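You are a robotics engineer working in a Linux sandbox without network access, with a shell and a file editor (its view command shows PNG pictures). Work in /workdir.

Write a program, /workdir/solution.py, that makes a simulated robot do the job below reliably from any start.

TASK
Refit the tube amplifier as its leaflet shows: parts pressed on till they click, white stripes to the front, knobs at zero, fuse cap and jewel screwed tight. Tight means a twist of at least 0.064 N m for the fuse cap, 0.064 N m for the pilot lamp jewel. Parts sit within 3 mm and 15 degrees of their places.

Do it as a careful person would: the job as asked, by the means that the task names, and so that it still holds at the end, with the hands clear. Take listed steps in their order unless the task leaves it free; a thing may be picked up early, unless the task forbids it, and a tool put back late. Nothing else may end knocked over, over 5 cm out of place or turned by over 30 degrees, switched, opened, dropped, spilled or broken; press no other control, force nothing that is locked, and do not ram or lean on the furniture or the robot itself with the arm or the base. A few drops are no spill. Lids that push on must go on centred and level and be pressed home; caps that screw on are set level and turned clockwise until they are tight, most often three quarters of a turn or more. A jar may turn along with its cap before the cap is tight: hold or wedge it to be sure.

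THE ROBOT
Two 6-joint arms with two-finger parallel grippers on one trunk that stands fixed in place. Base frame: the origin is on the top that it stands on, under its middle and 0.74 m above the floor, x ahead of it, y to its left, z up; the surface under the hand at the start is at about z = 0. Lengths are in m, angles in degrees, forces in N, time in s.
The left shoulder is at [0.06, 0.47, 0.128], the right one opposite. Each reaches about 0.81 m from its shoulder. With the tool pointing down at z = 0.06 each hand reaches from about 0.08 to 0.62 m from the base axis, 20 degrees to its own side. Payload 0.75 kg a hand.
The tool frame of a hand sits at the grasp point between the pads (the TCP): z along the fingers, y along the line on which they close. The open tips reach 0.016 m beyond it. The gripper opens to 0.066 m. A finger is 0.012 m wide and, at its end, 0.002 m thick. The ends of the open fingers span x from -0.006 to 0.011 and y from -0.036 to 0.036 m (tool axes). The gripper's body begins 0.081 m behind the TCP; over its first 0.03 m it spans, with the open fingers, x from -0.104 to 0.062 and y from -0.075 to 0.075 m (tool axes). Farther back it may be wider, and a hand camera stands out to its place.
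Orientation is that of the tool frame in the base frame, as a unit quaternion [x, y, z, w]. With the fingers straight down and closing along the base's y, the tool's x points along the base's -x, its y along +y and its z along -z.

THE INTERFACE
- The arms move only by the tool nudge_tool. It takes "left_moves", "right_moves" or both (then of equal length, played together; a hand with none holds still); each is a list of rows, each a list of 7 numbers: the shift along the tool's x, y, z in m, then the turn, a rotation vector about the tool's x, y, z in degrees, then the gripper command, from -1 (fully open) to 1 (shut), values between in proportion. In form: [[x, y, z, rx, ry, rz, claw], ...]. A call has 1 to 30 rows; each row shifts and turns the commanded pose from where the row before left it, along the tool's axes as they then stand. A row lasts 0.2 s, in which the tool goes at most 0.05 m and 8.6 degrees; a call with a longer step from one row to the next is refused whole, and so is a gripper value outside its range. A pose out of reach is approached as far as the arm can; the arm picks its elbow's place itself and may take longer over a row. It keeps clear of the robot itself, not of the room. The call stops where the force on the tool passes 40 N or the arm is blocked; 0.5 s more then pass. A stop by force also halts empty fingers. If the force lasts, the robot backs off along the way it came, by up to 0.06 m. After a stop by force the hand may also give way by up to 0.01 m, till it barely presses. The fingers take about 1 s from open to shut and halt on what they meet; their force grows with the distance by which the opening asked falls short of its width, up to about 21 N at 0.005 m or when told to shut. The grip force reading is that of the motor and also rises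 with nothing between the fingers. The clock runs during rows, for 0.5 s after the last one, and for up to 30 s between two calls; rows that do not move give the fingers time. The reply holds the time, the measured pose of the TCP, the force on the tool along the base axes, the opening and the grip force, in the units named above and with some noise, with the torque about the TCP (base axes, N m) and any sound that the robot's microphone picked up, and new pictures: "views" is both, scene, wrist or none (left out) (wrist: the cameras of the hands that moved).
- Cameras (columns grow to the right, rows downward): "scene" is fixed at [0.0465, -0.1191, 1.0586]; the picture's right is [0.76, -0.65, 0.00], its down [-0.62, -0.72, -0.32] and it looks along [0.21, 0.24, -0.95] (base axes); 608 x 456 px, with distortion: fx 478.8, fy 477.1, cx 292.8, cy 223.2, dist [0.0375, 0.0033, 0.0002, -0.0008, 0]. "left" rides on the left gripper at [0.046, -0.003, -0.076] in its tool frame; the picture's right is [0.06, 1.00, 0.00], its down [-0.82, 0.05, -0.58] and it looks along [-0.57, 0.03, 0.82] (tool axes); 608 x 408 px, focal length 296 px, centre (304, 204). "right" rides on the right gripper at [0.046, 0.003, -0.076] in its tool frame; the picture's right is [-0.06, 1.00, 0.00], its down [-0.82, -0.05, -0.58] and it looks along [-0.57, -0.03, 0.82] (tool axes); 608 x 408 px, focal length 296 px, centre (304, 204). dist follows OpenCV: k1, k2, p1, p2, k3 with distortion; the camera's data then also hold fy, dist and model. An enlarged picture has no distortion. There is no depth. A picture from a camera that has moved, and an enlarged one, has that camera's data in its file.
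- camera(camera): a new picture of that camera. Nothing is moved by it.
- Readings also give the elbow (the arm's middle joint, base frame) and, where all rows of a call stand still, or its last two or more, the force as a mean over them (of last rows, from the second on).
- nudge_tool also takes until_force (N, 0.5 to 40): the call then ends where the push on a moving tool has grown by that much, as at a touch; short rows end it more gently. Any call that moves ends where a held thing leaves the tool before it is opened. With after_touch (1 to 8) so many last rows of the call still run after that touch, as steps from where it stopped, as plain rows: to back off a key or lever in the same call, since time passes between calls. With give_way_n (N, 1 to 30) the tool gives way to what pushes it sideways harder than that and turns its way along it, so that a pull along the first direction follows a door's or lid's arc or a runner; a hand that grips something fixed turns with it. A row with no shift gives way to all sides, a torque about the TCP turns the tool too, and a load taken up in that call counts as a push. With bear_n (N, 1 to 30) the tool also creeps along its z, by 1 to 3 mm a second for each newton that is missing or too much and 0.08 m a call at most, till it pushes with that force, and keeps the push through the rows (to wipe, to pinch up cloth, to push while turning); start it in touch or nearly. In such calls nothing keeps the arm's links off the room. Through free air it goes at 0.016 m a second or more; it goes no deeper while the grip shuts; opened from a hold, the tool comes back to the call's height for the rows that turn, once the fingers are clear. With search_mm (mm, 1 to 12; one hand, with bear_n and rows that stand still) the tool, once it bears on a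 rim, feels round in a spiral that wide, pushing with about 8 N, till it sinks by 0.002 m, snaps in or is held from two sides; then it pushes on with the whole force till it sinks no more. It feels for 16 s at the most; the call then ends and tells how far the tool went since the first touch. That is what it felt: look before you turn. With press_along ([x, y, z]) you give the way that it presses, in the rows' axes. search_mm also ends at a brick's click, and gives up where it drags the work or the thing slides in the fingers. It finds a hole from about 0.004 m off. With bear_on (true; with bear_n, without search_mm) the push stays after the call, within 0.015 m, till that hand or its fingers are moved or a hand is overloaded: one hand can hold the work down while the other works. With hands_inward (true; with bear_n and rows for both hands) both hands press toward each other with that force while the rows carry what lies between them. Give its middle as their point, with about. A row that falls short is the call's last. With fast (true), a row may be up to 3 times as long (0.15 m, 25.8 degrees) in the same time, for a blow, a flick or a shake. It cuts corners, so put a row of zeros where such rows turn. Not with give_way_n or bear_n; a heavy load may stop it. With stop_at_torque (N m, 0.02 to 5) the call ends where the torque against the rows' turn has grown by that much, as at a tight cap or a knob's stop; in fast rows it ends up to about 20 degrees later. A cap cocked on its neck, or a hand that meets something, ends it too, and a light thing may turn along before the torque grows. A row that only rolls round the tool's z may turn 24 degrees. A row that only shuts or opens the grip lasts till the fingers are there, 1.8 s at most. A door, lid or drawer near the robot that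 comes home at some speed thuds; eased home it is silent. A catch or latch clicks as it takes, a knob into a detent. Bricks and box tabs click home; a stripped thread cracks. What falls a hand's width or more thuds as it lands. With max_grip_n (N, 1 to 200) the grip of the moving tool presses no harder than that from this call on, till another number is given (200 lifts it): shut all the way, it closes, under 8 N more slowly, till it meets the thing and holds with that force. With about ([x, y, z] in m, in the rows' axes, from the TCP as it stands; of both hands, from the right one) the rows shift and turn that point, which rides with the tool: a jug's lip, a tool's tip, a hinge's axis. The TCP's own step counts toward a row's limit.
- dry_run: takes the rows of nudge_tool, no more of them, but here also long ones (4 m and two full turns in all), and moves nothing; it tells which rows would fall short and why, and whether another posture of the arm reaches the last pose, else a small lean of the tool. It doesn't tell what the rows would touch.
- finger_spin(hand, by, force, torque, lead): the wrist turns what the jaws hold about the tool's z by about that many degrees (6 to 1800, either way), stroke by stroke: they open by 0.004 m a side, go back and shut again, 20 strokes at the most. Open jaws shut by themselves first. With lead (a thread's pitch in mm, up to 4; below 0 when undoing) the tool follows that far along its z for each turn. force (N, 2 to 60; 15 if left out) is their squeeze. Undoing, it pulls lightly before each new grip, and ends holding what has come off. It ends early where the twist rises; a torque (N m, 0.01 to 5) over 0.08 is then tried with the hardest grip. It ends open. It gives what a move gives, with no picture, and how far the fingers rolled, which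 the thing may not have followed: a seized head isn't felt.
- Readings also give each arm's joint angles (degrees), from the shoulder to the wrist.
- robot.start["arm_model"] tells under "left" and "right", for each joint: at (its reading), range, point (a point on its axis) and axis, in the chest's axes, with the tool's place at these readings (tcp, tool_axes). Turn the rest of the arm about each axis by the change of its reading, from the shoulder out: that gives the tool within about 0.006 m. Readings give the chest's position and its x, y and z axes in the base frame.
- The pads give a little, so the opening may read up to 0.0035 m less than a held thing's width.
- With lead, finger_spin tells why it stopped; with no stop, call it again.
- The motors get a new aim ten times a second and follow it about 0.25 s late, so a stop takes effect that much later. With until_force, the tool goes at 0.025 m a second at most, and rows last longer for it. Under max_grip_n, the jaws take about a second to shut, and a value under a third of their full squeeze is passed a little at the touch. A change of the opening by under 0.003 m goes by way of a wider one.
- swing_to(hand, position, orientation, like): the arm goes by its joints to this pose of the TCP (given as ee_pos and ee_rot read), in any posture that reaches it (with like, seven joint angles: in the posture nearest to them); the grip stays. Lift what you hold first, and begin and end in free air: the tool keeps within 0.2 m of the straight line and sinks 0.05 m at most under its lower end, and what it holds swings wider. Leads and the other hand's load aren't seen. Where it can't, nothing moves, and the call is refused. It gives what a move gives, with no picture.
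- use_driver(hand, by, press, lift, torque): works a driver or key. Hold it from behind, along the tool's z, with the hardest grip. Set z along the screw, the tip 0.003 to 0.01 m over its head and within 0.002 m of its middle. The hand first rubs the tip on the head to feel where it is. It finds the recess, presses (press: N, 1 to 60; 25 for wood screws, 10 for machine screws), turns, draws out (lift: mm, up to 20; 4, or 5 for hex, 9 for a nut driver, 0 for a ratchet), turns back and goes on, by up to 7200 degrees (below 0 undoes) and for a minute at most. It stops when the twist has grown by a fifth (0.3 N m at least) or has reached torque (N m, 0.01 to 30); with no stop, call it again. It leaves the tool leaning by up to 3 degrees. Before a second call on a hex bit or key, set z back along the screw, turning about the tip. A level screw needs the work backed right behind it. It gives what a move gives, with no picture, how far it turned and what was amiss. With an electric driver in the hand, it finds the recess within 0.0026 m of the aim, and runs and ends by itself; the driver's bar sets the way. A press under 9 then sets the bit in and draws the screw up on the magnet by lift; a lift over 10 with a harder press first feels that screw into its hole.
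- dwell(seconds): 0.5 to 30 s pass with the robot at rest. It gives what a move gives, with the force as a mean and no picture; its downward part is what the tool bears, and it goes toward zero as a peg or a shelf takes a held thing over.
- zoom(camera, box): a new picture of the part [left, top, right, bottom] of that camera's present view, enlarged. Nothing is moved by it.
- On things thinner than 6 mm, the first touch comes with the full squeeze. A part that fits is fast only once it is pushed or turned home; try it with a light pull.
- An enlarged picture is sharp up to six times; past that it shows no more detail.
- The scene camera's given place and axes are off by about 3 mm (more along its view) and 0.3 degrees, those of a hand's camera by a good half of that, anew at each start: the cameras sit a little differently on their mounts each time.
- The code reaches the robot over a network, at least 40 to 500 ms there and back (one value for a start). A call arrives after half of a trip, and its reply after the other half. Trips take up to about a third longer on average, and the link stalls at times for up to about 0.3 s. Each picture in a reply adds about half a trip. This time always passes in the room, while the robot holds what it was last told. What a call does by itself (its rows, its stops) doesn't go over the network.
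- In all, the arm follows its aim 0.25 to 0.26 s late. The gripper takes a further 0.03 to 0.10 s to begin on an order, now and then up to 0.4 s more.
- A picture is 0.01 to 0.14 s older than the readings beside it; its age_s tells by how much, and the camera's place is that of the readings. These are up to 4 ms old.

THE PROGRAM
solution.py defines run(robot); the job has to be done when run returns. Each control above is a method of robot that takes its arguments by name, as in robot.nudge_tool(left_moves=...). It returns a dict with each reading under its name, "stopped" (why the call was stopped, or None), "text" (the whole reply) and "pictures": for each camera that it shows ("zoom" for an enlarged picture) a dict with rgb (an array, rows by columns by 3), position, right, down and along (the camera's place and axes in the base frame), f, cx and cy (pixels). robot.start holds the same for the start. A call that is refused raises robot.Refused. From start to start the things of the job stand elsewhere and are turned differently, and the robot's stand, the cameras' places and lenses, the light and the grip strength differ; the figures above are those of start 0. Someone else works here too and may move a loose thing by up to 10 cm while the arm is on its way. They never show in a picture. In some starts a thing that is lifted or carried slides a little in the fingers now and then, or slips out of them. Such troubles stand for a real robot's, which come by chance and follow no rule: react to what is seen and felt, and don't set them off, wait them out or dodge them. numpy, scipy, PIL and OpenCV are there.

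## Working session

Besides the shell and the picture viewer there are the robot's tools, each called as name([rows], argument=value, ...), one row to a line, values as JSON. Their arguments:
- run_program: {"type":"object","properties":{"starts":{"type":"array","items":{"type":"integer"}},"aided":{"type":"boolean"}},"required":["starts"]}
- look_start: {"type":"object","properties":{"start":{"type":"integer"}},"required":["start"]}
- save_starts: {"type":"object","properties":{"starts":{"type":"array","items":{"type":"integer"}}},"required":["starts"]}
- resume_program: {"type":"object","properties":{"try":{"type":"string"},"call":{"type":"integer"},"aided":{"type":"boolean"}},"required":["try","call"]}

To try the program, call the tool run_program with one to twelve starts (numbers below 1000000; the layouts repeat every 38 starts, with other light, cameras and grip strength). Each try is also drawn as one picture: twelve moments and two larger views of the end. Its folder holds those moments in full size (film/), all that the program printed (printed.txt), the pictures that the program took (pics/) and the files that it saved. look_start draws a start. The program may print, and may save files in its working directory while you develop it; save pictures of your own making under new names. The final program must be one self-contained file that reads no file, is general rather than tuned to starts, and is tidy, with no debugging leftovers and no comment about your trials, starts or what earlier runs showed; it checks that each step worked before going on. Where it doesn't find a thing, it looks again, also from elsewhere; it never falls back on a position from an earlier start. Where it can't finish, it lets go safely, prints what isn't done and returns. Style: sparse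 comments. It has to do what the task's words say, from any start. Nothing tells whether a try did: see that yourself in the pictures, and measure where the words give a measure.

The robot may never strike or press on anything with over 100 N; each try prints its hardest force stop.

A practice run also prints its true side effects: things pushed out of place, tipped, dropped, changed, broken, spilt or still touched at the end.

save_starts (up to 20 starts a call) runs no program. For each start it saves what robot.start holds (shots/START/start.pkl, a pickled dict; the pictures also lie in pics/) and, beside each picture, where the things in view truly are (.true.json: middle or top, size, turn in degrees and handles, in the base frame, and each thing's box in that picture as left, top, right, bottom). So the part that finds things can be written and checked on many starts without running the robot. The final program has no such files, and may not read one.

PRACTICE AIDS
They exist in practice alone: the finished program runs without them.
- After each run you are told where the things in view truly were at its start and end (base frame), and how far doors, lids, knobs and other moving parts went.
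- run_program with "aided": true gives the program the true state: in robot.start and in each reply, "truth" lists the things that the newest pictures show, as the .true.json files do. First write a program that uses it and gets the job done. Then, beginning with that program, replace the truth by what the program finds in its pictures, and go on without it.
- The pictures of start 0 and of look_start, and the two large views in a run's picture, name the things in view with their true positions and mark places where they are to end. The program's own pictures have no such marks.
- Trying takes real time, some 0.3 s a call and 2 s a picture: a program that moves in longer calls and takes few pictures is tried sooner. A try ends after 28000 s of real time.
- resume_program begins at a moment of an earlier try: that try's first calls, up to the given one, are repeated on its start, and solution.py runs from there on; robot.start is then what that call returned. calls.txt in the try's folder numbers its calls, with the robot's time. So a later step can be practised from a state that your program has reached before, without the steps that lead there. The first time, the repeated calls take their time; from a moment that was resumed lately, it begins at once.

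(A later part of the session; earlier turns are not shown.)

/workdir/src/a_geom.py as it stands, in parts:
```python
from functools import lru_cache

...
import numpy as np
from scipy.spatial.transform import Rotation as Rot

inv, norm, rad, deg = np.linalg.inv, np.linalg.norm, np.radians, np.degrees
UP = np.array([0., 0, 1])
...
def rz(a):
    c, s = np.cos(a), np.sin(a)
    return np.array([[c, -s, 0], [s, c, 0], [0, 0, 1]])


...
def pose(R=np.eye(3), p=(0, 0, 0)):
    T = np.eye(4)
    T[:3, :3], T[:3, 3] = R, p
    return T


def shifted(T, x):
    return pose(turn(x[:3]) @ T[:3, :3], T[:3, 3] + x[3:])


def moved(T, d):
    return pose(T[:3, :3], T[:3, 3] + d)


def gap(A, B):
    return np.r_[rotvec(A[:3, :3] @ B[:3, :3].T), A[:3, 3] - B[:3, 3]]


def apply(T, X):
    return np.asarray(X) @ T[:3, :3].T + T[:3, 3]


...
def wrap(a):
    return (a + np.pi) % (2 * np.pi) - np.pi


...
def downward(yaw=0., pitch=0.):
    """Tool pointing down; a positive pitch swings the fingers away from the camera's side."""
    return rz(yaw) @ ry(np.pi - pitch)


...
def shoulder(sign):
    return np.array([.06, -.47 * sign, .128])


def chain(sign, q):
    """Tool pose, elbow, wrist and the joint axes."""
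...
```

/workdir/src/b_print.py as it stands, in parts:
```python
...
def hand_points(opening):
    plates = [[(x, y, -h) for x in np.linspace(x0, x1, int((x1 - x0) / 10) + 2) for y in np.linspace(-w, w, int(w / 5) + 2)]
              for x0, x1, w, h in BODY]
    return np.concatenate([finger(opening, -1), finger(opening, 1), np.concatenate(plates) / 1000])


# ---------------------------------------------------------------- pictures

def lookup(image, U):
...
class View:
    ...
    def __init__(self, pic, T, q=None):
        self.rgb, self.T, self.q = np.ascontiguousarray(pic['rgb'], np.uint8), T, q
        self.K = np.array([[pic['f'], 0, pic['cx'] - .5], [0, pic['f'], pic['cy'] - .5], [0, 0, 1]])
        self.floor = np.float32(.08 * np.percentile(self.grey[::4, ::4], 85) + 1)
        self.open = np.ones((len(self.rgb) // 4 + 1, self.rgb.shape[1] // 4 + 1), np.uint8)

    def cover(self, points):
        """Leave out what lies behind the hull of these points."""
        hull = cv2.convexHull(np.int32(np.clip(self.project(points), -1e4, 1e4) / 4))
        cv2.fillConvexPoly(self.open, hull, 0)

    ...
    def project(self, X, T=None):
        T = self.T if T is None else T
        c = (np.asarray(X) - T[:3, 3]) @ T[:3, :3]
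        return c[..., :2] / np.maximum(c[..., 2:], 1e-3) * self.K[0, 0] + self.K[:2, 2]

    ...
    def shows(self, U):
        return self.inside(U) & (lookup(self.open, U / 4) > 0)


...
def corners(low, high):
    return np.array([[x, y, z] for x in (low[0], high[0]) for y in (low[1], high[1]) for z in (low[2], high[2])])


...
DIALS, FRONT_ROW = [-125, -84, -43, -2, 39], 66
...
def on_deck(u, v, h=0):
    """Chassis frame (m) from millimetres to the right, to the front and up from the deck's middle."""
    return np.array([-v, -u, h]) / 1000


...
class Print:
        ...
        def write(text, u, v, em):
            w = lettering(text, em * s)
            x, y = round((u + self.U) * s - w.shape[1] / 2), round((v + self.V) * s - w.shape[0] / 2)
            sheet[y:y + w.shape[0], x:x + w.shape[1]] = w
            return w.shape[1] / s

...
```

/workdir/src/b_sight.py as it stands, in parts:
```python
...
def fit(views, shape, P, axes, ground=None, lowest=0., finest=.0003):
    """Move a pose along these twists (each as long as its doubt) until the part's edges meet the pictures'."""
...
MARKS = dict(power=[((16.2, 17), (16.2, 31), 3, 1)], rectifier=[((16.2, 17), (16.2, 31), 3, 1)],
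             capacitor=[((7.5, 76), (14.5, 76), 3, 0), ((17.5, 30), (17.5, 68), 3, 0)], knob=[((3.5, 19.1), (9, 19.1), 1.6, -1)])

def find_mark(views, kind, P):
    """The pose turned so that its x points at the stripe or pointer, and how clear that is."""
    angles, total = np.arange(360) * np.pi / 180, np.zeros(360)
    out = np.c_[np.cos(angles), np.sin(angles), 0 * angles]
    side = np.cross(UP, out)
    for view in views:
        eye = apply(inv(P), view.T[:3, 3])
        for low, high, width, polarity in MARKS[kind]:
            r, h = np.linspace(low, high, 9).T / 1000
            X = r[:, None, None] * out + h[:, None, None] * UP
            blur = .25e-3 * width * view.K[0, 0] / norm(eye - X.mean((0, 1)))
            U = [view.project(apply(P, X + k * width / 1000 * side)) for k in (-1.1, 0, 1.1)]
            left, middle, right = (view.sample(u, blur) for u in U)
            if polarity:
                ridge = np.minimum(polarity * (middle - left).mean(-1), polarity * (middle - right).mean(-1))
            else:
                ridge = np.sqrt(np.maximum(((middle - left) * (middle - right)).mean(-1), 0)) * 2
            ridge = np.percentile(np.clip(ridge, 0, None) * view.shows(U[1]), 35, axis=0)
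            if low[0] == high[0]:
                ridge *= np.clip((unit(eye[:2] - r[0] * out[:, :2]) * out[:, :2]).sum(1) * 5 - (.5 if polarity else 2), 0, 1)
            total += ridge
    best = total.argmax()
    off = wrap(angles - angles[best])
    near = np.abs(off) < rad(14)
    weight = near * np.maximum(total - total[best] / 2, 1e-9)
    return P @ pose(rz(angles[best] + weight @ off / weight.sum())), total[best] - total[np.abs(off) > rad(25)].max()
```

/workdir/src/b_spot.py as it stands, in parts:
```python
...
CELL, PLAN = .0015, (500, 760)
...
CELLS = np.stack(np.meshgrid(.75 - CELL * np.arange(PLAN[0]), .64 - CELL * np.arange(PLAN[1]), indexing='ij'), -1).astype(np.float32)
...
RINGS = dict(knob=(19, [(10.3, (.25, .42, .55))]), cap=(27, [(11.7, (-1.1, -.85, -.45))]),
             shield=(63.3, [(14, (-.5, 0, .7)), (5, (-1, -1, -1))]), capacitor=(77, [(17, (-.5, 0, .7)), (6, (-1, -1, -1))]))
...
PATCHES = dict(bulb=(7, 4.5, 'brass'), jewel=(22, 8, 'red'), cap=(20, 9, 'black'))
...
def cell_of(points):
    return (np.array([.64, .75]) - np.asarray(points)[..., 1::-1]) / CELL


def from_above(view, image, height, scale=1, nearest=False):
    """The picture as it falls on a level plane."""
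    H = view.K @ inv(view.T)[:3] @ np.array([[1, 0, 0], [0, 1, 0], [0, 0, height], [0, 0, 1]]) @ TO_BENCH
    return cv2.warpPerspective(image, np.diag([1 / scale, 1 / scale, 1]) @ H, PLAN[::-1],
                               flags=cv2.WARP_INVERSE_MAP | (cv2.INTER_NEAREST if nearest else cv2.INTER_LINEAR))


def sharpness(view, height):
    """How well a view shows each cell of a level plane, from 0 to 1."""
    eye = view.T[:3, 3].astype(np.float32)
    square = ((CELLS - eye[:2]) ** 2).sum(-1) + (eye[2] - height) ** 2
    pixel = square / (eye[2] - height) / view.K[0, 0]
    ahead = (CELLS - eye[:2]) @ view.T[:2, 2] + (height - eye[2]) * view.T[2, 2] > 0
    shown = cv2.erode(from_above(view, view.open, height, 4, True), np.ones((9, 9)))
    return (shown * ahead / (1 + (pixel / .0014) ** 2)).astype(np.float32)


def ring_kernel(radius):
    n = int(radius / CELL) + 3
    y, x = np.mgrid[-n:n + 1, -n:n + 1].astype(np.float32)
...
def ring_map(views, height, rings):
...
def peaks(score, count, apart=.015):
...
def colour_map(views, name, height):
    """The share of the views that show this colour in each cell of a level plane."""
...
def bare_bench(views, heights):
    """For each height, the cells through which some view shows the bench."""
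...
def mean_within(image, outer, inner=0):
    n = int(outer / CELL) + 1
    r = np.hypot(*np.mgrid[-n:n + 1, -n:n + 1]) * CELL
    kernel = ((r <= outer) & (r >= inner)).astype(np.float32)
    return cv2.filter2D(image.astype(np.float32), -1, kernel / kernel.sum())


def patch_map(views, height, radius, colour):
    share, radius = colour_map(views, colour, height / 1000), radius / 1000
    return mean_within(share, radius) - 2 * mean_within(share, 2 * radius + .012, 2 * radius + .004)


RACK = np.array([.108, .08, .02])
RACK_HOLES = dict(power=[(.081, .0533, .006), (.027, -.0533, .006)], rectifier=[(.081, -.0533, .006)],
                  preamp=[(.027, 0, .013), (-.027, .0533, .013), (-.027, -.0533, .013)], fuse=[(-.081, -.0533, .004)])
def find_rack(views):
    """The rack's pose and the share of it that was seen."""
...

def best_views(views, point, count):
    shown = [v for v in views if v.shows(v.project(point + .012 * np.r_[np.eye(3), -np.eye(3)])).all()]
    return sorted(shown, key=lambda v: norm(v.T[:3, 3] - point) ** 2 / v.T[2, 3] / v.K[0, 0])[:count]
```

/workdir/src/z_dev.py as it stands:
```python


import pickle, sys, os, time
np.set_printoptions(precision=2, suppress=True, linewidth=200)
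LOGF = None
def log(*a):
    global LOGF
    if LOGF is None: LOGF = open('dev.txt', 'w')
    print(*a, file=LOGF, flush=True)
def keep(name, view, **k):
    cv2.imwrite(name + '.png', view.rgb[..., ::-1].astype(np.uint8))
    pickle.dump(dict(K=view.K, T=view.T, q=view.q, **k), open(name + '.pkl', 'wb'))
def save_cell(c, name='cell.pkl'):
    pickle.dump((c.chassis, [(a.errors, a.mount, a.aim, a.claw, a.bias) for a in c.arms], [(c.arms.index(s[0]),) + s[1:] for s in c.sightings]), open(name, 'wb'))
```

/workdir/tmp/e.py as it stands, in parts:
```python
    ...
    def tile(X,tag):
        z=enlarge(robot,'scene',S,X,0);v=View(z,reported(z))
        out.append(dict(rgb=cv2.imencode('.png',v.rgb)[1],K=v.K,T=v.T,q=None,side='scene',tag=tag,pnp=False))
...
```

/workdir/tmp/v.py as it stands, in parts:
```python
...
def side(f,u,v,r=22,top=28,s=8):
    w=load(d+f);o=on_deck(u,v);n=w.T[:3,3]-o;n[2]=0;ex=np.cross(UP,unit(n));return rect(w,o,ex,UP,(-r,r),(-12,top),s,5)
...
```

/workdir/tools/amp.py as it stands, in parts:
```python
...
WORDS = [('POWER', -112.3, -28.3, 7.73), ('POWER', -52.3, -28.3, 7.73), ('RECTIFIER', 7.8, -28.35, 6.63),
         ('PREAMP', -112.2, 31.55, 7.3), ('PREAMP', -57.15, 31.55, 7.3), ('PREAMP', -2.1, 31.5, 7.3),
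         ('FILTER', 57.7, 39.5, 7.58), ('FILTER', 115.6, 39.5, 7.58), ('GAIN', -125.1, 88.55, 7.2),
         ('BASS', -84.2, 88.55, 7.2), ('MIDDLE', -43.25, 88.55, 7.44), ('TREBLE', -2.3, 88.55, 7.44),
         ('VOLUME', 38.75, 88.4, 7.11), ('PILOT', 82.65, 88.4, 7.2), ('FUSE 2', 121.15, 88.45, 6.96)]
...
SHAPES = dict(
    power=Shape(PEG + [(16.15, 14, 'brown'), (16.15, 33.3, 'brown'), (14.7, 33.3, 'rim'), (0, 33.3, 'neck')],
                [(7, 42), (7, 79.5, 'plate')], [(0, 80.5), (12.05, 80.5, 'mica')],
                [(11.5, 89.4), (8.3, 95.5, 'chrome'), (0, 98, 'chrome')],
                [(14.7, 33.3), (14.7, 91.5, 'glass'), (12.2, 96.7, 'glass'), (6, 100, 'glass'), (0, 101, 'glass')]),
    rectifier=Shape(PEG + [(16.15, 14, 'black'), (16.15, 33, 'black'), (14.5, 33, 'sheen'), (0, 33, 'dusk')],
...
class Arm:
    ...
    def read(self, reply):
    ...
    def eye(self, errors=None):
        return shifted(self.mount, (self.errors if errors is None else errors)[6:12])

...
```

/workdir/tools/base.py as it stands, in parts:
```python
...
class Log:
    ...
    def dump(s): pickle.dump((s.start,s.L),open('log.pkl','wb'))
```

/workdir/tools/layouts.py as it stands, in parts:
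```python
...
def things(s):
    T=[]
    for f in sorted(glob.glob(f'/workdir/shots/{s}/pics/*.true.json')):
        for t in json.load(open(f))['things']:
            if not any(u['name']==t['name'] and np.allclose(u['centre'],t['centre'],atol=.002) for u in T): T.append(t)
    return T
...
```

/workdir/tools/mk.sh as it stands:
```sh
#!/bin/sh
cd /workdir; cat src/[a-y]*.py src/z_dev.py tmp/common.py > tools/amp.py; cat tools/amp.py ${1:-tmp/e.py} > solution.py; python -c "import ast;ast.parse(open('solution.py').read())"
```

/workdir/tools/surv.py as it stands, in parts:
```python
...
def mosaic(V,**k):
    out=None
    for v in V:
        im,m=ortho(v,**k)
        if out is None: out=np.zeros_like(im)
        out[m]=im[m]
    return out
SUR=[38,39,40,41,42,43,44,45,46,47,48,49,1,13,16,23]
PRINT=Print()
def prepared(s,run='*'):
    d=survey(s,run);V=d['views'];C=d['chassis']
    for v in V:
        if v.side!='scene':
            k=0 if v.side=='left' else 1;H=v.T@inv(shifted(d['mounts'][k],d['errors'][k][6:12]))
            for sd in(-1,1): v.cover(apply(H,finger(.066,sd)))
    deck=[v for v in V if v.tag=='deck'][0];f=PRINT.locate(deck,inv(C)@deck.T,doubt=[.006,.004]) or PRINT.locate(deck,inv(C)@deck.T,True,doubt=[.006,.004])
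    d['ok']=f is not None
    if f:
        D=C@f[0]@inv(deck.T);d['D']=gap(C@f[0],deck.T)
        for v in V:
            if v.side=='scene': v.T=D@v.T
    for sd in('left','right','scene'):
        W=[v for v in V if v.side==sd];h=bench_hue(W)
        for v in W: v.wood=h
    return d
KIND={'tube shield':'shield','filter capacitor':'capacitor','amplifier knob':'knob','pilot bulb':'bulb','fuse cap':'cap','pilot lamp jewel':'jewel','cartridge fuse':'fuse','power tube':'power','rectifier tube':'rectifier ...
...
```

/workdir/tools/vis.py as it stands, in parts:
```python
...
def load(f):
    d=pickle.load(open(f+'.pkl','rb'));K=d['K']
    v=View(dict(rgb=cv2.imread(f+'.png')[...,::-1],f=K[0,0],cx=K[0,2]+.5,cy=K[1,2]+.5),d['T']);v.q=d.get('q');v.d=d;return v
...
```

```bash
cd /workdir
python - <<'EOF'
s=open('src/b_spot.py').read()
s=s.replace('''    shown = cv2.erode(from_above(view, view.open, height, 4, True), np.ones((9, 9)))
''','''    shown = cv2.erode(from_above(view, view.open, height, 4, True), np.ones((9, 9)))
    for block in view.blocks:
        if block[:, 2].max() > height:
            rays = np.c_[block[:, :2], np.maximum(block[:, 2], height)] - eye
            paint(shown, eye + rays * (height - eye[2]) / rays[:, 2:], 0)
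''')
s=s.replace('''def from_above(''','''def paint(plan, points, value):
    """Fill the hull of these points."""
    return cv2.fillConvexPoly(plan, cv2.convexHull(np.int32(np.round(cell_of(points) * 8))), value, shift=3)


def from_above(''')
a=s.index('def best_views')
s=s[:a]+'''def best_views(views, point, count):
    def clear(view):
        way = view.T[:3, 3] - point
        for block in view.blocks:
            X = point + way * np.linspace(.01, .5, 40)[:, None]
            hull = cv2.convexHull(np.float32(block[:, :2]))
            if any(cv2.pointPolygonTest(hull, x[:2], False) > 0 for x in X[X[:, 2] < block[:, 2].max()]):
                return False
        return view.shows(view.project(point + .012 * np.r_[np.eye(3), -np.eye(3)])).all()

    return sorted(filter(clear, views), key=lambda v: norm(v.T[:3, 3] - point) ** 2 / v.T[2, 3] / v.K[0, 0])[:count]
'''
open('src/b_spot.py','w').write(s)
s=open('src/b_print.py').read()
s=s.replace('''        self.open = np.ones(''','''        self.blocks, self.wood = [], None
        self.open = np.ones(''')
open('src/b_print.py','w').write(s)
EOF
cat > src/e_bench.py <<'EOF'


# ---------------------------------------------------------------- what stands where

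Kind = namedtuple('Kind', 'hold depth width rim seat places spin')
PREAMPS = [(-2.05, 10.17), (-57, 10.15), (-112, 10.17)]
# Height of the hold and its depth beyond the TCP, width there, heights of the socket's rim and of the seated foot.
KINDS = dict(
    power=Kind(.072, .007, .0294, .0157, .0025, [(-52, -55.8), (-112, -55.8)], 180),
    rectifier=Kind(.054, .005, .038, .0157, .0025, [(7.95, -55.8)], 180),
    capacitor=Kind(.053, .007, .0348, .0157, .0025, [(115.77, 12.12), (57.9, 12.15)], 180),
    preamp=Kind(.036, .007, .0218, .0167, .0024, PREAMPS, None),
    shield=Kind(.045, .007, .0281, .0595, .002, PREAMPS, None),
    bulb=Kind(.020, .0105, .0124, .010, 0, [(82.85, 68.1)], None),
    fuse=Kind(.028, .0115, .0064, .020, .001, [(124.8, 68.1)], None),
    jewel=Kind(.012, .010, .0236, .028, .004, [(82.85, 68.1)], None),
    cap=Kind(.018, .008, .0235, .033, .0115, [(124.8, 68.1)], None),
    knob=Kind(.012, .008, .0206, .0147, .004, [(u + .2, 66.1) for u in DIALS], 135))
SOCKETS = dict(power=(.018, .0157), rectifier=(.018, .0157), capacitor=(.018, .0157), preamp=(.013, .0167),
               bulb=(.0105, .010), fuse=(.011, .02), knob=(.004, .0147))
BLOCKS = [corners(on_deck(-148, -93, -56), on_deck(148, 93, 0)), corners(on_deck(58, -88, 0), on_deck(140, -26, 64))]
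CIRCLE = np.c_[np.cos(np.arange(20) * np.pi / 10), np.sin(np.arange(20) * np.pi / 10), np.zeros(20)]
SLIDE = np.c_[np.zeros((3, 3)), np.eye(3)]
MARGINS, DREAD = np.array([0, .0015, .003, .0045, .006, .009, .0135, .021]), np.array([30, 15, 8, 4, 2, 1, .5, .2])


class Part:
    """Its pose has z along its axis from the foot; mark is the angle of its stripe or pointer in that frame."""

    def __init__(self, kind, P, score=1.):
        self.kind, self.pose, self.score, self.mark = kind, P, score, None
        self.shape, self.spec = SHAPES[kind], KINDS[kind]
        self.place = self.hole = None

    @property
    def lying(self):
        return self.pose[2, 2] < .7

    @property
    def middle(self):
        return apply(self.pose, UP * self.shape.height / 2)

    def hull(self, margin=0.):
        ring = CIRCLE * (self.shape.radius + margin)
        return np.r_[ring - UP * margin, ring + UP * (self.shape.height + margin)]


class Relief:
    """Heights over the bench, grown by several margins."""

    def __init__(self, heights):
        self.layers = np.stack([cv2.dilate(heights, cv2.getStructuringElement(cv2.MORPH_ELLIPSE, (2 * round(m / CELL) + 1,) * 2))
                                + np.float32(m / 3) for m in MARGINS], -1)

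    def under(self, points):
        j, i = np.rint(cell_of(points)).astype(int).T
        return self.layers[i.clip(0, PLAN[0] - 1), j.clip(0, PLAN[1] - 1)]

    def danger(self, points):
        depth = (self.under(points) - points[:, 2:]).max(0)
        return DREAD @ np.clip(depth / .002, 0, 1) + 1000 * max(depth[0], 0)


def raise_to(plan, points):
    np.maximum(plan, paint(np.zeros_like(plan), points, float(points[:, 2].max())), out=plan)


class Bench:
    """The rack, the parts and whatever else stands about."""

    def __init__(self):
        self.chassis, self.rack, self.parts = None, None, []
        self.clutter = np.zeros(PLAN, np.float32)

    def seat(self, kind, k):
        spec = KINDS[kind]
        return self.chassis @ pose(rz(rad(spec.spin or 0)), on_deck(*spec.places[k], 1000 * spec.seat))

    def blocks(self):
        return [apply(self.chassis, b) for b in BLOCKS]

    def rack_block(self, margin=0.):
        return apply(self.rack, corners([-RACK[0] - margin, -RACK[1] - margin, 0], RACK + [margin, margin, 0]))

    def relief(self, *skipped):
        plan = self.clutter.copy()
        for block in self.blocks() + [self.rack_block(), CIRCLE * .045 + UP]:
            raise_to(plan, block)
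        for kind, (radius, height) in SOCKETS.items():
            for u, v in KINDS[kind].places:
                raise_to(plan, apply(self.chassis, on_deck(u, v, 1000 * height) + radius * CIRCLE))
        for part in self.parts:
            if part not in skipped and part.pose is not None:
                raise_to(plan, apply(part.pose, part.hull()))
        return Relief(plan)

    def loose(self, kind):
        return [p for p in self.parts if p.kind == kind and p.place is None]

    def map_clutter(self, views):
        heights = np.arange(0, .125, .015)
        bare = bare_bench(views, heights)
        plan = np.where(bare.any(0), heights[bare.argmax(0)], .125).astype(np.float32)
        plan = cv2.dilate(plan * cv2.morphologyEx(np.uint8(plan > 0), cv2.MORPH_OPEN, np.ones((4, 4))), np.ones((7, 7)))
        paint(plan, apply(self.chassis, corners(on_deck(-170, -120), on_deck(170, 115))), 0)
        paint(plan, self.rack_block(.02), 0)
        self.clutter = np.maximum(plan, self.boards(views, bare[0]))
        return bare[0]

    @staticmethod
    def boards(views, bare):
        """Heights of the leaflets, which lean back from a pale edge that has no bench behind it."""
        x = CELLS[..., 0]
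        hidden = np.cumsum(bare & (x < .66) & (x > .6), axis=0)[-1] < 5
        paper = cv2.morphologyEx(np.uint8(colour_map(views, 'paper', .005) > .5), cv2.MORPH_OPEN, np.ones((3, 9))) > 0
        edge = np.where(paper & ~bare & (x > .49) & (x < .66), x, 1).min(0)
        edge = np.where((edge < 1) & (hidden | (edge < .6)), edge, 1).astype(np.float32)[None]
        edge = cv2.erode(cv2.morphologyEx(cv2.medianBlur(edge, 5), cv2.MORPH_OPEN, np.ones((1, 41))), np.ones((1, 7)))
        return np.clip(2.9 * (x - edge + .004), 0, .3).astype(np.float32)

    def verify(self, views, kind, P, axes):
        """The part as the best views show it near this pose."""
        shown = best_views(views, apply(P, UP * SHAPES[kind].height * .7), 5)
        fits = sorted((fit([v], SHAPES[kind], P, axes, 'bench', finest=.0006) for v in shown), key=lambda f: -f[1])[:3]
        if not fits:
            return Part(kind, P, 0.)
        return Part(kind, shifted(P, np.mean([gap(Q, P) for Q, _ in fits], 0)), np.mean([s for _, s in fits]))

    def find_standing(self, views, kind, count, bare):
        free = np.ones(PLAN, np.float32)
        paint(free, self.blocks()[0], 0)
        for part in self.parts:
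            paint(free, apply(part.pose, part.hull(.002)), 0)
        if kind != 'capacitor':
            free *= paint(np.clip(1.6 * mean_within(bare, .03, .02), 0, 1), self.rack_block(), 0)
        if kind in RINGS:
            free *= ring_map(views, *RINGS[kind])
        if kind in PATCHES:
            free *= patch_map(views, *PATCHES[kind]).clip(0)
        found = []
        for strength, spot in peaks(free, count + 2):
            racked = (np.abs(apply(inv(self.rack), [*spot, 0])) < RACK).all()
            part = self.verify(views, kind, pose(p=[*spot, .006 * racked]), .003 * SLIDE[:2])
            part.hole = .02 if racked else None
            part.score += .3 * strength - .15
            found.append(part)
        return sorted(found, key=lambda p: -p.score)[:count]

    def take_stock(self, views):
        for view in views:
            view.blocks = self.blocks()
        self.rack, _ = find_rack(views)
        bare = self.map_clutter(views)
        self.parts = [p for p in self.parts if p.place is not None]
        for kind, holes in RACK_HOLES.items():
            for hole in holes:
                self.parts.append(Part(kind, self.rack @ pose(p=hole)))
                self.parts[-1].hole = RACK[2]
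        for kind in ('capacitor', 'shield', 'knob', 'jewel', 'cap', 'bulb'):
            found = self.find_standing(views, kind, len(KINDS[kind].places), bare)
            self.parts += [p for p in found if p.score > .42]
        for part in self.parts:
            paint(self.clutter, apply(part.pose, part.hull(.012)), 0)
            if part.kind in MARKS:
                part.mark, part.clear = find_mark(best_views(views, part.middle, 14), part.kind, part.pose)
EOF
python - <<'EOF'
s=open('/workdir/src/b_sight.py').read()
s=s.replace("return P @ pose(rz(angles[best] + weight @ off / weight.sum())), total","return angles[best] + weight @ off / weight.sum(), total")
s=s.replace('"""The pose turned so that its x points at the stripe or pointer, and how clear that is."""','"""The angle of the stripe or pointer in the part\'s frame, and how clear that is."""')
open('/workdir/src/b_sight.py','w').write(s)
s=open('/workdir/src/a_geom.py').read()
s=s.replace("from functools","from collections import namedtuple\nfrom functools")
open('/workdir/src/a_geom.py','w').write(s)
s=open('/workdir/tools/surv.py').read()
s=s.replace("    for sd in('left','right','scene'):\n","""    for v in V:
        if v.side=='scene':
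            for sg in(-1,1):
                for X in arm_hulls(sg,rad([-50,-45,105,0,85,0])): v.cover(X)
    for sd in('left','right','scene'):
""")
open('/workdir/tools/surv.py','w').write(s)
s=open('/workdir/src/b_print.py').read()
s=s.replace('''# ---------------------------------------------------------------- pictures
''','''def arm_hulls(sign, q):
    T, elbow, wrist, _ = chain(sign, q)
    joints, cube = [shoulder(sign) * [1, 1, 0], shoulder(sign), elbow, wrist], corners([-.035] * 3, [.035] * 3)
    return [np.r_[a + cube, b + cube] for a, b in zip(joints, joints[1:])] + [apply(T, hand_points(.066))]


# ---------------------------------------------------------------- pictures
''')
open('/workdir/src/b_print.py','w').write(s)
EOF
sh tools/mk.sh; cat > tmp/t.py <<'EOF'
import sys; sys.path.insert(0,'/workdir/tools')
from surv import *
o=[]
for s in map(int,sys.argv[1:]):
    t0=time.time();d=prepared(s);V=[v for v in d['views'] if v.side!='scene' or d['ok']]
    b=Bench();b.chassis=d['chassis'];b.take_stock(V);pickle.dump((b.chassis,b.rack,b.clutter,[p.__dict__|dict(shape=None,spec=None) for p in b.parts],d['errors']),open('tmp/bench%d.pkl'%s,'wb'))
    txt='%d n=%d minscore '%(s,len(b.parts))+' '.join('%.2f'%min([p.score for p in b.loose(k)]+[9]) for k in('capacitor','shield','knob','jewel','cap','bulb'))+' marks'
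    for p in b.parts:
        if p.kind in MARKS:
            T=[t for t in things(s%38) if KIND.get(t['name'])==p.kind and norm(np.array(t['centre'][:2])-p.pose[:2,3])<.02]
            if T: txt+=' %s%.0f(%.1f)'%(p.kind[0],deg(wrap(p.mark+np.arctan2(p.pose[1,0],p.pose[0,0])-rad(T[0]['yaw']-90))),p.clear)
    print(txt,'%.0fs'%(time.time()-t0));o.append(cv2.applyColorMap(np.uint8(np.sqrt(b.relief().layers[...,0].clip(0,.3)/.3)*255),cv2.COLORMAP_JET))
tile(o,4,'tmp/a%s.png'%sys.argv[1],sc=.55)
EOF
python tmp/t.py 38 39 40 41 42 43 44 45 > tmp/o1 & python tmp/t.py 46 47 48 49 1 13 16 23 > tmp/o2; wait; cat tmp/o1 tmp/o2; python tools/grid.py tmp/a.png 1 0 1 tmp/a38.png tmp/a46.png
```

```text
38 n=20 minscore 0.62 0.74 0.65 0.66 0.65 0.71 marks p0(6.9) p-3(2.2) r2(8.8) c4(2.4) c-2(2.2) k-44(5.9) k-43(6.0) k-43(2.6) k-44(6.1) 25s
39 n=20 minscore 0.63 0.62 0.66 0.70 0.69 0.62 marks p2(2.7) p-3(4.1) r1(6.8) c0(3.3) c20(0.3) k-44(3.8) k-47(5.0) k-44(5.9) k-43(2.4) 23s
40 n=20 minscore 0.67 0.72 0.66 0.73 0.61 0.58 marks p1(5.7) p-4(0.8) r1(10.2) c1(2.0) c0(1.1) k-43(4.8) k-44(3.4) k-43(3.1) k-47(4.1) k-45(2.8) 23s
41 n=20 minscore 0.59 0.73 0.67 0.71 0.60 0.70 marks p1(6.1) p1(1.1) r1(9.9) c2(2.1) c-2(5.1) k-44(4.9) k-45(4.3) k-44(5.3) k-44(4.0) 22s
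42 n=20 minscore 0.68 0.73 0.65 0.66 0.59 0.68 marks p2(5.1) p-2(2.8) r0(7.8) c-3(2.4) c-0(0.2) k-43(1.4) k-43(2.2) k-38(1.5) k-40(3.4) 22s
43 n=20 minscore 0.58 0.65 0.65 0.67 0.71 0.62 marks p3(5.1) p-0(5.2) r0(5.0) c1(3.2) c8(0.4) k-43(5.3) k-45(3.0) k-42(3.5) k-44(3.0) 24s
44 n=19 minscore 0.61 0.65 0.65 0.67 0.58 9.00 marks p1(5.5) p-3(3.8) r3(6.0) c1(2.8) c-0(0.3) k-46(1.6) k-47(3.7) k-39(3.7) k-45(4.0) 24s
45 n=20 minscore 0.65 0.70 0.65 0.68 0.62 0.61 marks p-0(3.0) p-8(1.6) r-1(4.7) c-3(0.6) c-5(0.3) k-45(4.0) k-46(4.2) k-46(4.1) k-46(3.1) 25s
46 n=20 minscore 0.62 0.72 0.65 0.65 0.69 0.65 marks p1(4.8) p0(2.6) r2(7.8) c4(0.7) c3(6.4) k-46(5.0) k-44(4.1) k-46(2.8) k-45(2.3) 27s
47 n=20 minscore 0.65 0.65 0.65 0.71 0.68 0.51 marks p-3(8.2) p-6(5.9) r-1(4.2) c-0(3.9) c-1(5.2) k-47(8.6) k-46(4.2) k-48(4.7) k-50(3.6) 24s
48 n=20 minscore 0.59 0.66 0.63 0.66 0.67 0.62 marks p2(5.9) p-2(1.9) r0(10.1) c0(2.1) c1(8.2) k-46(2.2) k-48(1.7) k-44(1.1) k-38(0.8) 23s
49 n=20 minscore 0.63 0.68 0.66 0.65 0.63 0.47 marks p-1(6.3) p-6(2.8) r-2(4.9) c0(1.5) c2(5.1) k-41(3.5) k-42(1.2) k-47(3.5) k-45(2.6) 22s
1 n=20 minscore 0.64 0.50 0.64 0.69 0.71 0.65 marks p-1(1.8) p-5(1.8) r-0(5.9) c-0(4.4) c13(0.8) k-46(3.3) k-44(1.6) k-47(3.0) k-44(1.4) 25s
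13 n=20 minscore 0.54 0.56 0.65 0.69 0.65 0.63 marks p3(1.9) p-4(4.5) r3(5.7) c-4(0.5) c-1(5.7) k-47(5.7) k-49(4.6) k-43(2.3) k-47(4.1) 26s
16 n=19 minscore 0.63 0.59 0.65 0.63 0.65 0.69 marks p-0(1.7) p-5(2.4) r-1(7.6) c-0(2.6) k-46(1.6) k-46(2.6) k-43(2.4) k-47(2.1) k-46(2.4) 27s
23 n=20 minscore 0.64 0.66 0.67 0.69 0.65 0.62 marks p-0(2.2) p-4(3.6) r2(5.6) c-4(2.5) c-0(5.6) k-46(4.6) k-44(3.0) k-46(7.4) k-45(6.7) 27s
```

View /workdir/tmp/a.png

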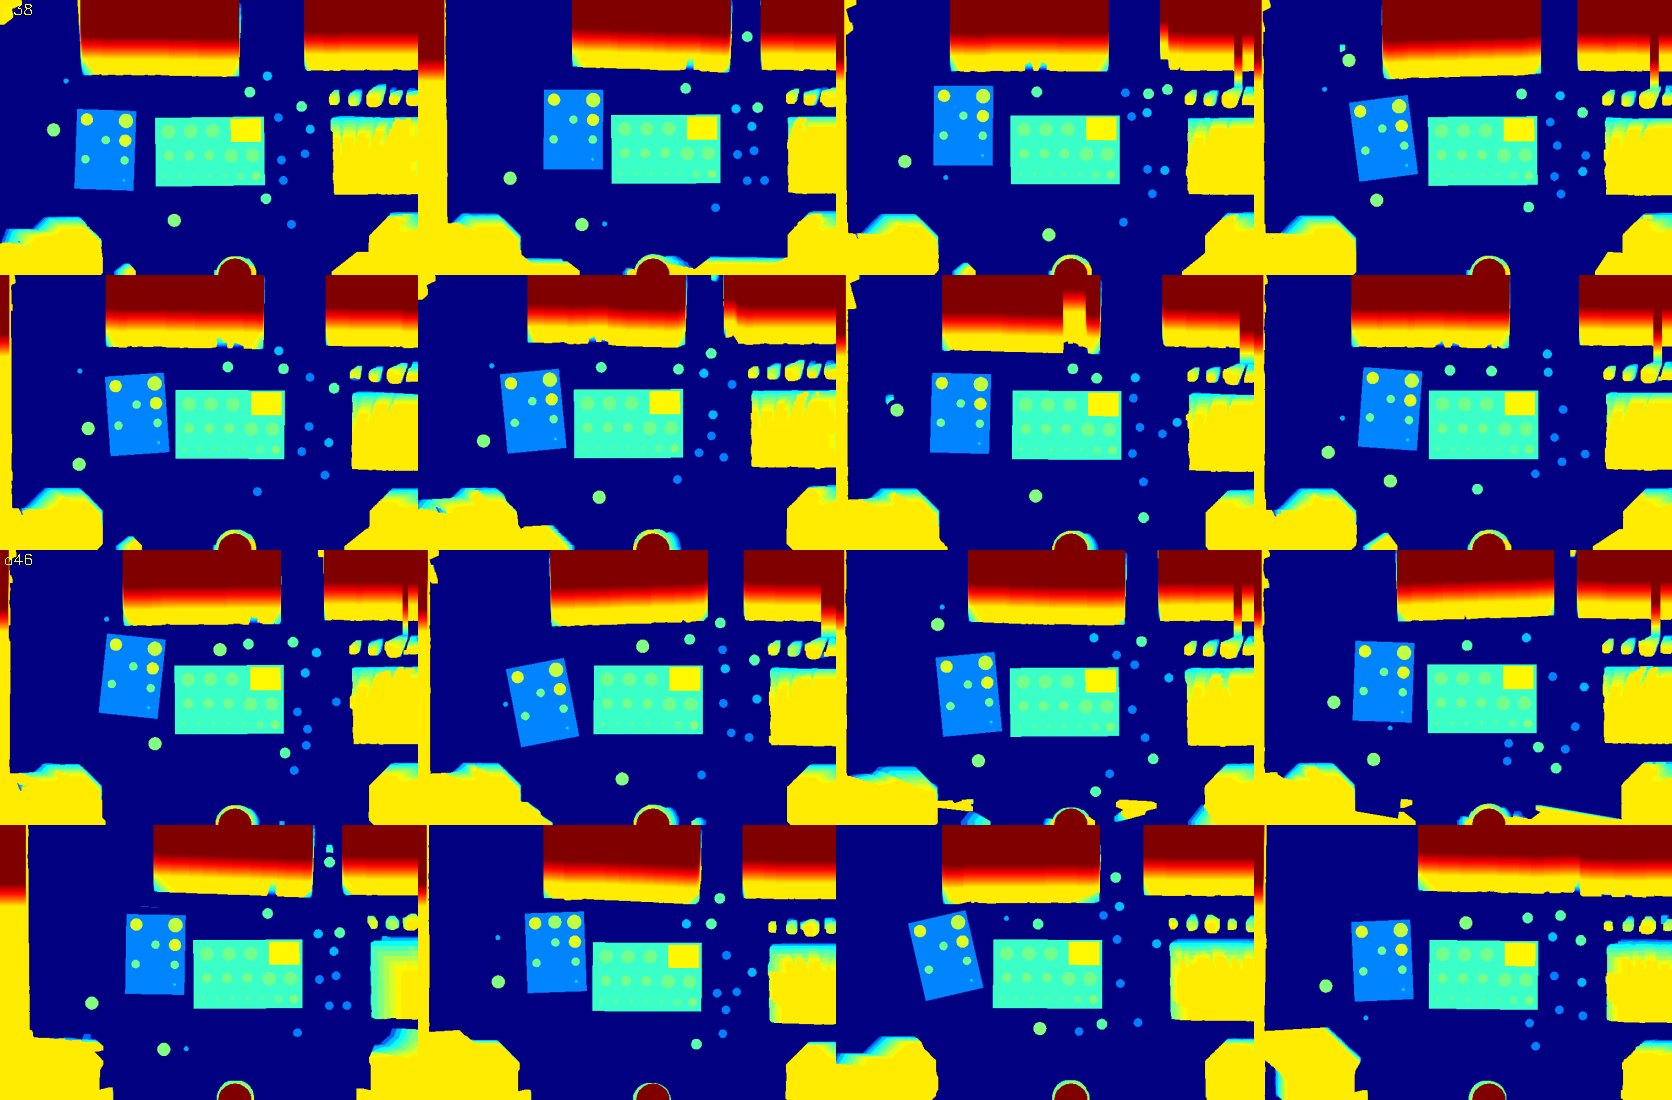

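```bash
cd /workdir && python - <<'EOF'
s=open('src/e_bench.py').read()
a=s.index("        x = CELLS[..., 0]\n");b=s.index("    def verify(")
s=s[:a]+'''        x = CELLS[..., 0]
        paper = cv2.morphologyEx(np.uint8(colour_map(views, 'paper', .005) > .5), cv2.MORPH_OPEN, np.ones((3, 9))) > 0
        edge = median_filter(np.where(paper & ~bare & (x > .49) & (x < .66), x, 1).min(0), 71, mode='nearest')
        return np.clip(2.9 * (x - minimum_filter1d(edge, 7) + .004), 0, .3).astype(np.float32)

'''+s[b:]
s=s.replace('''            self.parts += [p for p in found if p.score > .42]
        for part in self.parts:
            paint(self.clutter, apply(part.pose, part.hull(.012)), 0)
''','''            self.parts += [p for p in found if p.score > .35]
        count, labels, stats, middles = cv2.connectedComponentsWithStats(np.uint8(self.clutter > 0))
        for k in range(1, count):
            if stats[k, 4] < 900 and min(norm(cell_of(p.middle) - middles[k]) for p in self.parts) < .042 / CELL:
                self.clutter[labels == k] = 0
        for part in self.parts:
            paint(self.clutter, apply(part.pose, part.hull(.008)), 0)
''')
s=s.replace("        self.place = self.hole = None\n","        self.place, self.hole, self.clear = None, None, 0.\n")
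open('src/e_bench.py','w').write(s)
s=open('src/a_geom.py').read()
s=s.replace("from scipy.spatial","from scipy.ndimage import median_filter, minimum_filter1d\nfrom scipy.spatial")
open('src/a_geom.py','w').write(s)
EOF
cat > src/f_plan.py <<'EOF'


# ---------------------------------------------------------------- choosing how to hold a part

PITCHES, SPINS = rad([0, 8, -8, 16, -16, 24, -24, 32, -32, 40, -40, 48, -48]), rad(np.arange(0, 360, 10))
SCREWED = ('jewel', 'cap')
# The cost of standing a part on the bench on the way, and of fitting it with the hand leaning by 10 degrees.
DETOUR = dict(power=25, rectifier=25, capacitor=12, preamp=20, fuse=20, bulb=14, shield=4, jewel=4, cap=4, knob=3)
LEANING = dict(jewel=1e3, cap=1e3, knob=2, shield=1.5)
PRINTED = np.array([on_deck(u, v) for _, u, v, _ in WORDS] + [on_deck(u + d, 66 + e) for u in DIALS for d, e in ((-12, 6), (12, 6), (0, -13))])
Move = namedtuple('Move', 'cost part arm spin pitch goal place')


def hold(spec, spin, pitch):
    """The tool's pose in the frame of a held part."""
    return pose(downward(spin, pitch), UP * spec.hold) @ pose(p=[-.002, 0, -spec.depth])


def strain(q):
    return (max(0, rad(36) - q[2]) / rad(12)) ** 2 + (q[3] / rad(45)) ** 2 + (max(0, abs(q[5]) - rad(150)) / rad(10)) ** 2 \
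        + (max(0, q[4] - rad(115)) / rad(5)) ** 2


def hold_costs(arm, relief, spec, P, opening, rise, chassis=None):
    """The cost of each pitch and spin of the hand on a part at this pose."""
    table, points = np.full((len(PITCHES), len(SPINS)), np.inf), hand_points(round(opening, 3))
    if norm(P[:2, 3] - shoulder(arm.sign)[:2]) > .76:
        return table
    for i, pitch in enumerate(PITCHES):
        for j, spin in enumerate(SPINS):
            T = P @ hold(spec, spin, pitch)
            q = arm.joints(T) if abs(T[2, 1]) < .08 or P[2, 2] > .7 else None
            if q is None or arm.joints(moved(T, UP * rise)) is None:
                continue
            table[i, j] = strain(q) + relief.danger(apply(T, points))
            if chassis is not None:
                seen = apply(inv(moved(T, UP * (rise + .015)) @ arm.mount) @ chassis, PRINTED)
                u, v = (seen[:, :2] / np.maximum(seen[:, 2:], 1e-3)).T
                table[i, j] += .5 * max(0, 5 - ((np.abs(u) < .95) & (v < -.2) & (v > -.65)).sum())
    return table


def plan(bench, arms, parts, k):
    """The cheapest way to bring one of these parts to its place k, or first to a spot on the bench."""
    kind, spec, shape = parts[0].kind, parts[0].spec, parts[0].shape
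    seat, opening, free = bench.seat(kind, k), spec.width + .012, spec.spin is None
    inside = [p for p in bench.parts if p.place == k and KINDS[p.kind].places == spec.places]
    around = bench.relief(*inside)
    lean = LEANING.get(kind, .8) * (PITCHES[:, None] / rad(10)) ** 2
    fitting = [hold_costs(arm, around, spec, seat, spec.width + .008, spec.rim - spec.seat + .014, bench.chassis) + lean for arm in arms]

    def join(a, b, free):
        """The cheapest hold for both tables: cost, pitch and the spin in each."""
        if free:
            i = (a.min(1) + b.min(1)).argmin()
            return a[i].min() + b[i].min(), PITCHES[i], SPINS[a[i].argmin()], SPINS[b[i].argmin()]
        i, j = np.unravel_index((a + b).argmin(), a.shape)
        return (a + b)[i, j], PITCHES[i], SPINS[j], SPINS[j]

    moves, stops, slant = [], None, .1 * (PITCHES[:, None] / rad(10)) ** 2
    for part in parts:
        relief, mark = bench.relief(part), part.mark or 0.
        rise = .02 + (max(part.hole - part.pose[2, 3], 0) if part.hole else 0) + max(shape.height - spec.hold, 0)
        steps = round(mark / SPINS[1])
        rest = mark - steps * SPINS[1]
        taking = [hold_costs(arm, relief, spec, part.pose @ pose(rz(0 if part.lying else rest)), opening, rise) + slant for arm in arms]
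        rest *= not part.lying
        for arm, a, b in zip(arms, taking, fitting):
            cost, pitch, spin, other = join(a, np.roll(b, steps * (not free), 1), free)
            moves.append(Move(cost, part, arm, spin + rest, pitch, seat @ pose(rz(other - spin - rest if free else -mark)), k))
        if min(m.cost for m in moves) < DETOUR[kind] + 1:
            continue
        if stops is None:
            stops = []
            for P in spare_spots(bench):
                tables = [hold_costs(arm, around, spec, P, opening, .03 + shape.height - spec.hold) + slant for arm in arms]
                stops.append((P, tables, [min((np.roll(a, -j, 1) + b).min() for a, b in zip(tables, fitting)) for j in range(len(SPINS))]))
        for P, tables, onward in stops:
            for arm, a, b in zip(arms, taking, tables):
                for j, later in enumerate(onward):
                    cost, pitch, spin, _ = join(a, np.roll(b, steps - j, 1), False)
                    moves.append(Move(cost + later + DETOUR[kind], part, arm, spin + rest, pitch, P @ pose(rz(SPINS[j] - mark)), None))
    return min(moves, key=lambda m: m.cost)


def spare_spots(bench):
    """Clear spots on the bench: one for both arms and one near each."""
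    layers = bench.relief().layers
    room = np.minimum(cv2.distanceTransform(np.uint8(layers[..., 0] < .002), cv2.DIST_L2, 5) * CELL, .065)
    spots = []
    for middle in ([.16, 0], [.18, .15], [.18, -.15]):
        _, _, _, (j, i) = cv2.minMaxLoc(room - .15 * norm(CELLS - middle, axis=-1))
        spots.append(pose(p=[*CELLS[i, j], 0]))
    return spots
EOF
sh tools/mk.sh; cat > tmp/t2.py <<'EOF'
import sys,types; sys.path.insert(0,'/workdir/tools')
from surv import *
def bench_of(s):
    b=Bench();b.chassis,b.rack,b.clutter,Ps,E=pickle.load(open('tmp/bench%d.pkl'%s,'rb'))
    for d in Ps:
        p=Part(d['kind'],d['pose']);p.mark,p.hole=d['mark'],d['hole'];b.parts.append(p)
    R=types.SimpleNamespace(start=pickle.load(open('shots/%d/start.pkl'%(s%38),'rb')));A=[Arm(R,'left'),Arm(R,'right')]
    for a,e in zip(A,E): a.errors=e
    return b,A
if __name__=='__main__':
  for s in map(int,sys.argv[1:]):
    t0=time.time();b,A=bench_of(s);txt=str(s)
    for kind,spec in KINDS.items():
        txt+=' |'+kind[:4]
        for k in range(len(spec.places)):
            txt+=' '
            for _ in range(3):
                if not b.loose(kind): break
                m=plan(b,A,b.loose(kind),k);txt+='%s%.0f:%.0f'%(m.arm.side[0].upper(),deg(m.pitch),m.cost);m.part.pose=m.goal;m.part.hole=None;m.part.place=m.place
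                if m.place is not None: break
                txt+='>'
    print(txt,'%.0fs'%(time.time()-t0),flush=True)
EOF
(python tmp/t.py 38 39 40 41 42 43 44 45 >/dev/null; python tmp/t2.py 38 39 40 41 42 43 44 45) > tmp/o1 & (python tmp/t.py 46 47 48 49 1 13 16 23 >/dev/null;python tmp/t2.py 46 47 48 49 13 16 23) > tmp/o2; wait; cat tmp/o1 tmp/o2
```

```text
38 |powe L0:0 L0:1 |rect L0:0 |capa L-8:2 L0:1 |prea L8:1 L0:1 L0:1 |shie L8:2 R0:6>L0:2 R-16:7>L0:2 |bulb L-8:1 |fuse L0:0 |jewe R-8:9>R0:5 |cap R0:4 |knob R0:5>L0:1 R0:6>L0:2 R0:6>L0:2 R-8:5 R8:8>R-8:4 23s
39 |powe L8:1 L0:1 |rect L16:4 |capa R-24:10 L24:8 |prea L8:1 L0:1 L0:1 |shie R-8:2 R-8:3 R48:202>L0:2 |bulb R-8:1 |fuse L-32:13 |jewe R0:8 |cap R0:4 |knob R-8:4 R0:2 R8:3 R-8:6 R-8:8>R-8:4 14s
40 |powe L0:0 L0:1 |rect L8:1 |capa R0:0 L8:1 |prea L8:1 L0:1 L0:1 |shie L8:2 R0:6>L0:2 R16:7>L0:2 |bulb L-8:1 |fuse L-16:5 |jewe R0:7 |cap R8:8>R0:4 |knob L8:3 R0:6>L0:2 R0:2 R8:4 R8:8>L8:4 19s
41 |powe L0:0 L0:1 |rect L8:1 |capa L24:8 L8:2 |prea L8:1 L0:1 L0:1 |shie L8:2 R0:6>L0:2 R-8:6>L0:2 |bulb L0:1 |fuse L-16:4 |jewe R0:4 |cap R-8:9>R0:4 |knob R0:5>L0:1 R0:6>L0:2 R8:4 R0:6 R-16:9>R-8:4 18s
42 |powe L0:0 L0:1 |rect L8:1 |capa L-24:8 L8:1 |prea L8:1 L0:1 L0:1 |shie R8:5 R-8:6>L0:2 L16:6 |bulb L-8:1 |fuse L-16:5 |jewe R8:9>R0:4 |cap R8:8>R0:4 |knob L0:1 R0:6>L0:2 R8:3 R0:5 R-8:4 16s
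43 |powe L0:0 L0:1 |rect L0:0 |capa L-8:2 L0:1 |prea L8:1 L0:1 L0:1 |shie L8:2 R8:6>L0:2 R-8:6>L0:2 |bulb L0:1 |fuse L-8:1 |jewe R0:4 |cap R0:4 |knob L0:1 R0:6>L0:2 R0:6>L-8:3 R8:4 R-8:4 16s
44 |powe L0:0 L0:1 |rect L8:1 |capa R0:0 L8:1 |prea L8:1 L0:1 L0:1 |shie R8:5 R0:6>L0:2 L24:23>L0:2 |bulb  |fuse L16:4 |jewe R0:5 |cap R16:9>R0:4 |knob R0:5>L0:1 R8:4 R8:4 R-8:6 R8:8>R-8:4 17s
45 |powe L0:0 L0:1 |rect L8:1 |capa L24:8 L8:2 |prea L8:1 L0:1 L0:1 |shie L8:2 L0:3 L24:38>L0:2 |bulb L-8:1 |fuse L16:4 |jewe R0:7 |cap R0:4 |knob R0:5>L0:1 R0:6>L0:2 R-8:6>L0:2 R-8:8>R-8:4 R-16:8>R-8:3 18s
46 |powe L0:0 L0:1 |rect L8:1 |capa L-24:8 L-8:78 |prea L8:1 L0:1 L0:1 |shie R8:5 R0:6>L0:2 R-8:14>L0:2 |bulb L8:1 |fuse L-16:4 |jewe R0:5 |cap R0:4 |knob R0:5>L0:1 R-8:5 R8:3 R-16:9>R8:4 R16:7 19s
47 |powe L0:0 L0:1 |rect L8:1 |capa R0:0 R24:45>R0:1 |prea L8:1 L0:1 L0:1 |shie R8:5 R-8:6>L0:2 R-8:6>L0:2 |bulb L-8:2 |fuse L-16:5 |jewe R0:6 |cap R16:8>R0:4 |knob L-8:4 R-8:5 R8:3 R8:4 R-16:8 17s
48 |powe L0:0 L0:1 |rect L8:1 |capa L-24:8 L8:1 |prea L8:1 L0:1 L0:1 |shie L8:2 R0:6>L0:2 R0:6>L0:2 |bulb L-8:1 |fuse L16:4 |jewe R24:25>R0:4 |cap R0:4 |knob L0:1 R0:6>L0:2 R-8:6>L0:2 R8:8>L0:3 R-16:9>R-8:4 20s
49 |powe L0:0 L0:1 |rect L8:1 |capa L-24:8 L8:1 |prea L8:1 L0:1 L0:1 |shie L8:3 L16:6 R0:6>L0:2 |bulb L-8:3 |fuse L-16:4 |jewe R8:15>R0:7 |cap R8:8>R0:4 |knob L0:1 R0:6>L0:2 R0:2 R8:4 L-16:9>R-8:4 18s
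13 |powe L0:0 L0:1 |rect L-8:11 |capa L-24:8 L8:3 |prea L8:1 L0:1 L0:1 |shie L8:2 R0:6>L0:2 R-8:6>L0:2 |bulb L0:1 |fuse L16:4 |jewe R-40:16>R0:4 |cap R8:8>R0:4 |knob R0:5>L0:1 R-8:5 R8:3 R0:6 R-8:7>R-8:3 18s
16 |powe L0:0 L0:1 |rect L8:1 |capa R0:0  |prea L0:0 L0:1 L0:1 |shie L0:1 L0:15 R48:43>L0:2 |bulb L16:5 |fuse L-8:1 |jewe R0:4 |cap R0:5 |knob L0:1 R0:6>L0:2 R-8:6>L0:2 R-8:5 R8:3 14s
23 |powe L0:0 L0:1 |rect L8:1 |capa L24:8 L8:15>R0:1 |prea L8:1 L0:1 L0:1 |shie R8:5 R8:6>L0:2 R-8:6>L0:2 |bulb L-8:1 |fuse L-16:5 |jewe R0:9 |cap R0:4 |knob L-8:4 R-8:5 R0:3 R-8:6 R-16:9>L8:4 15s
```

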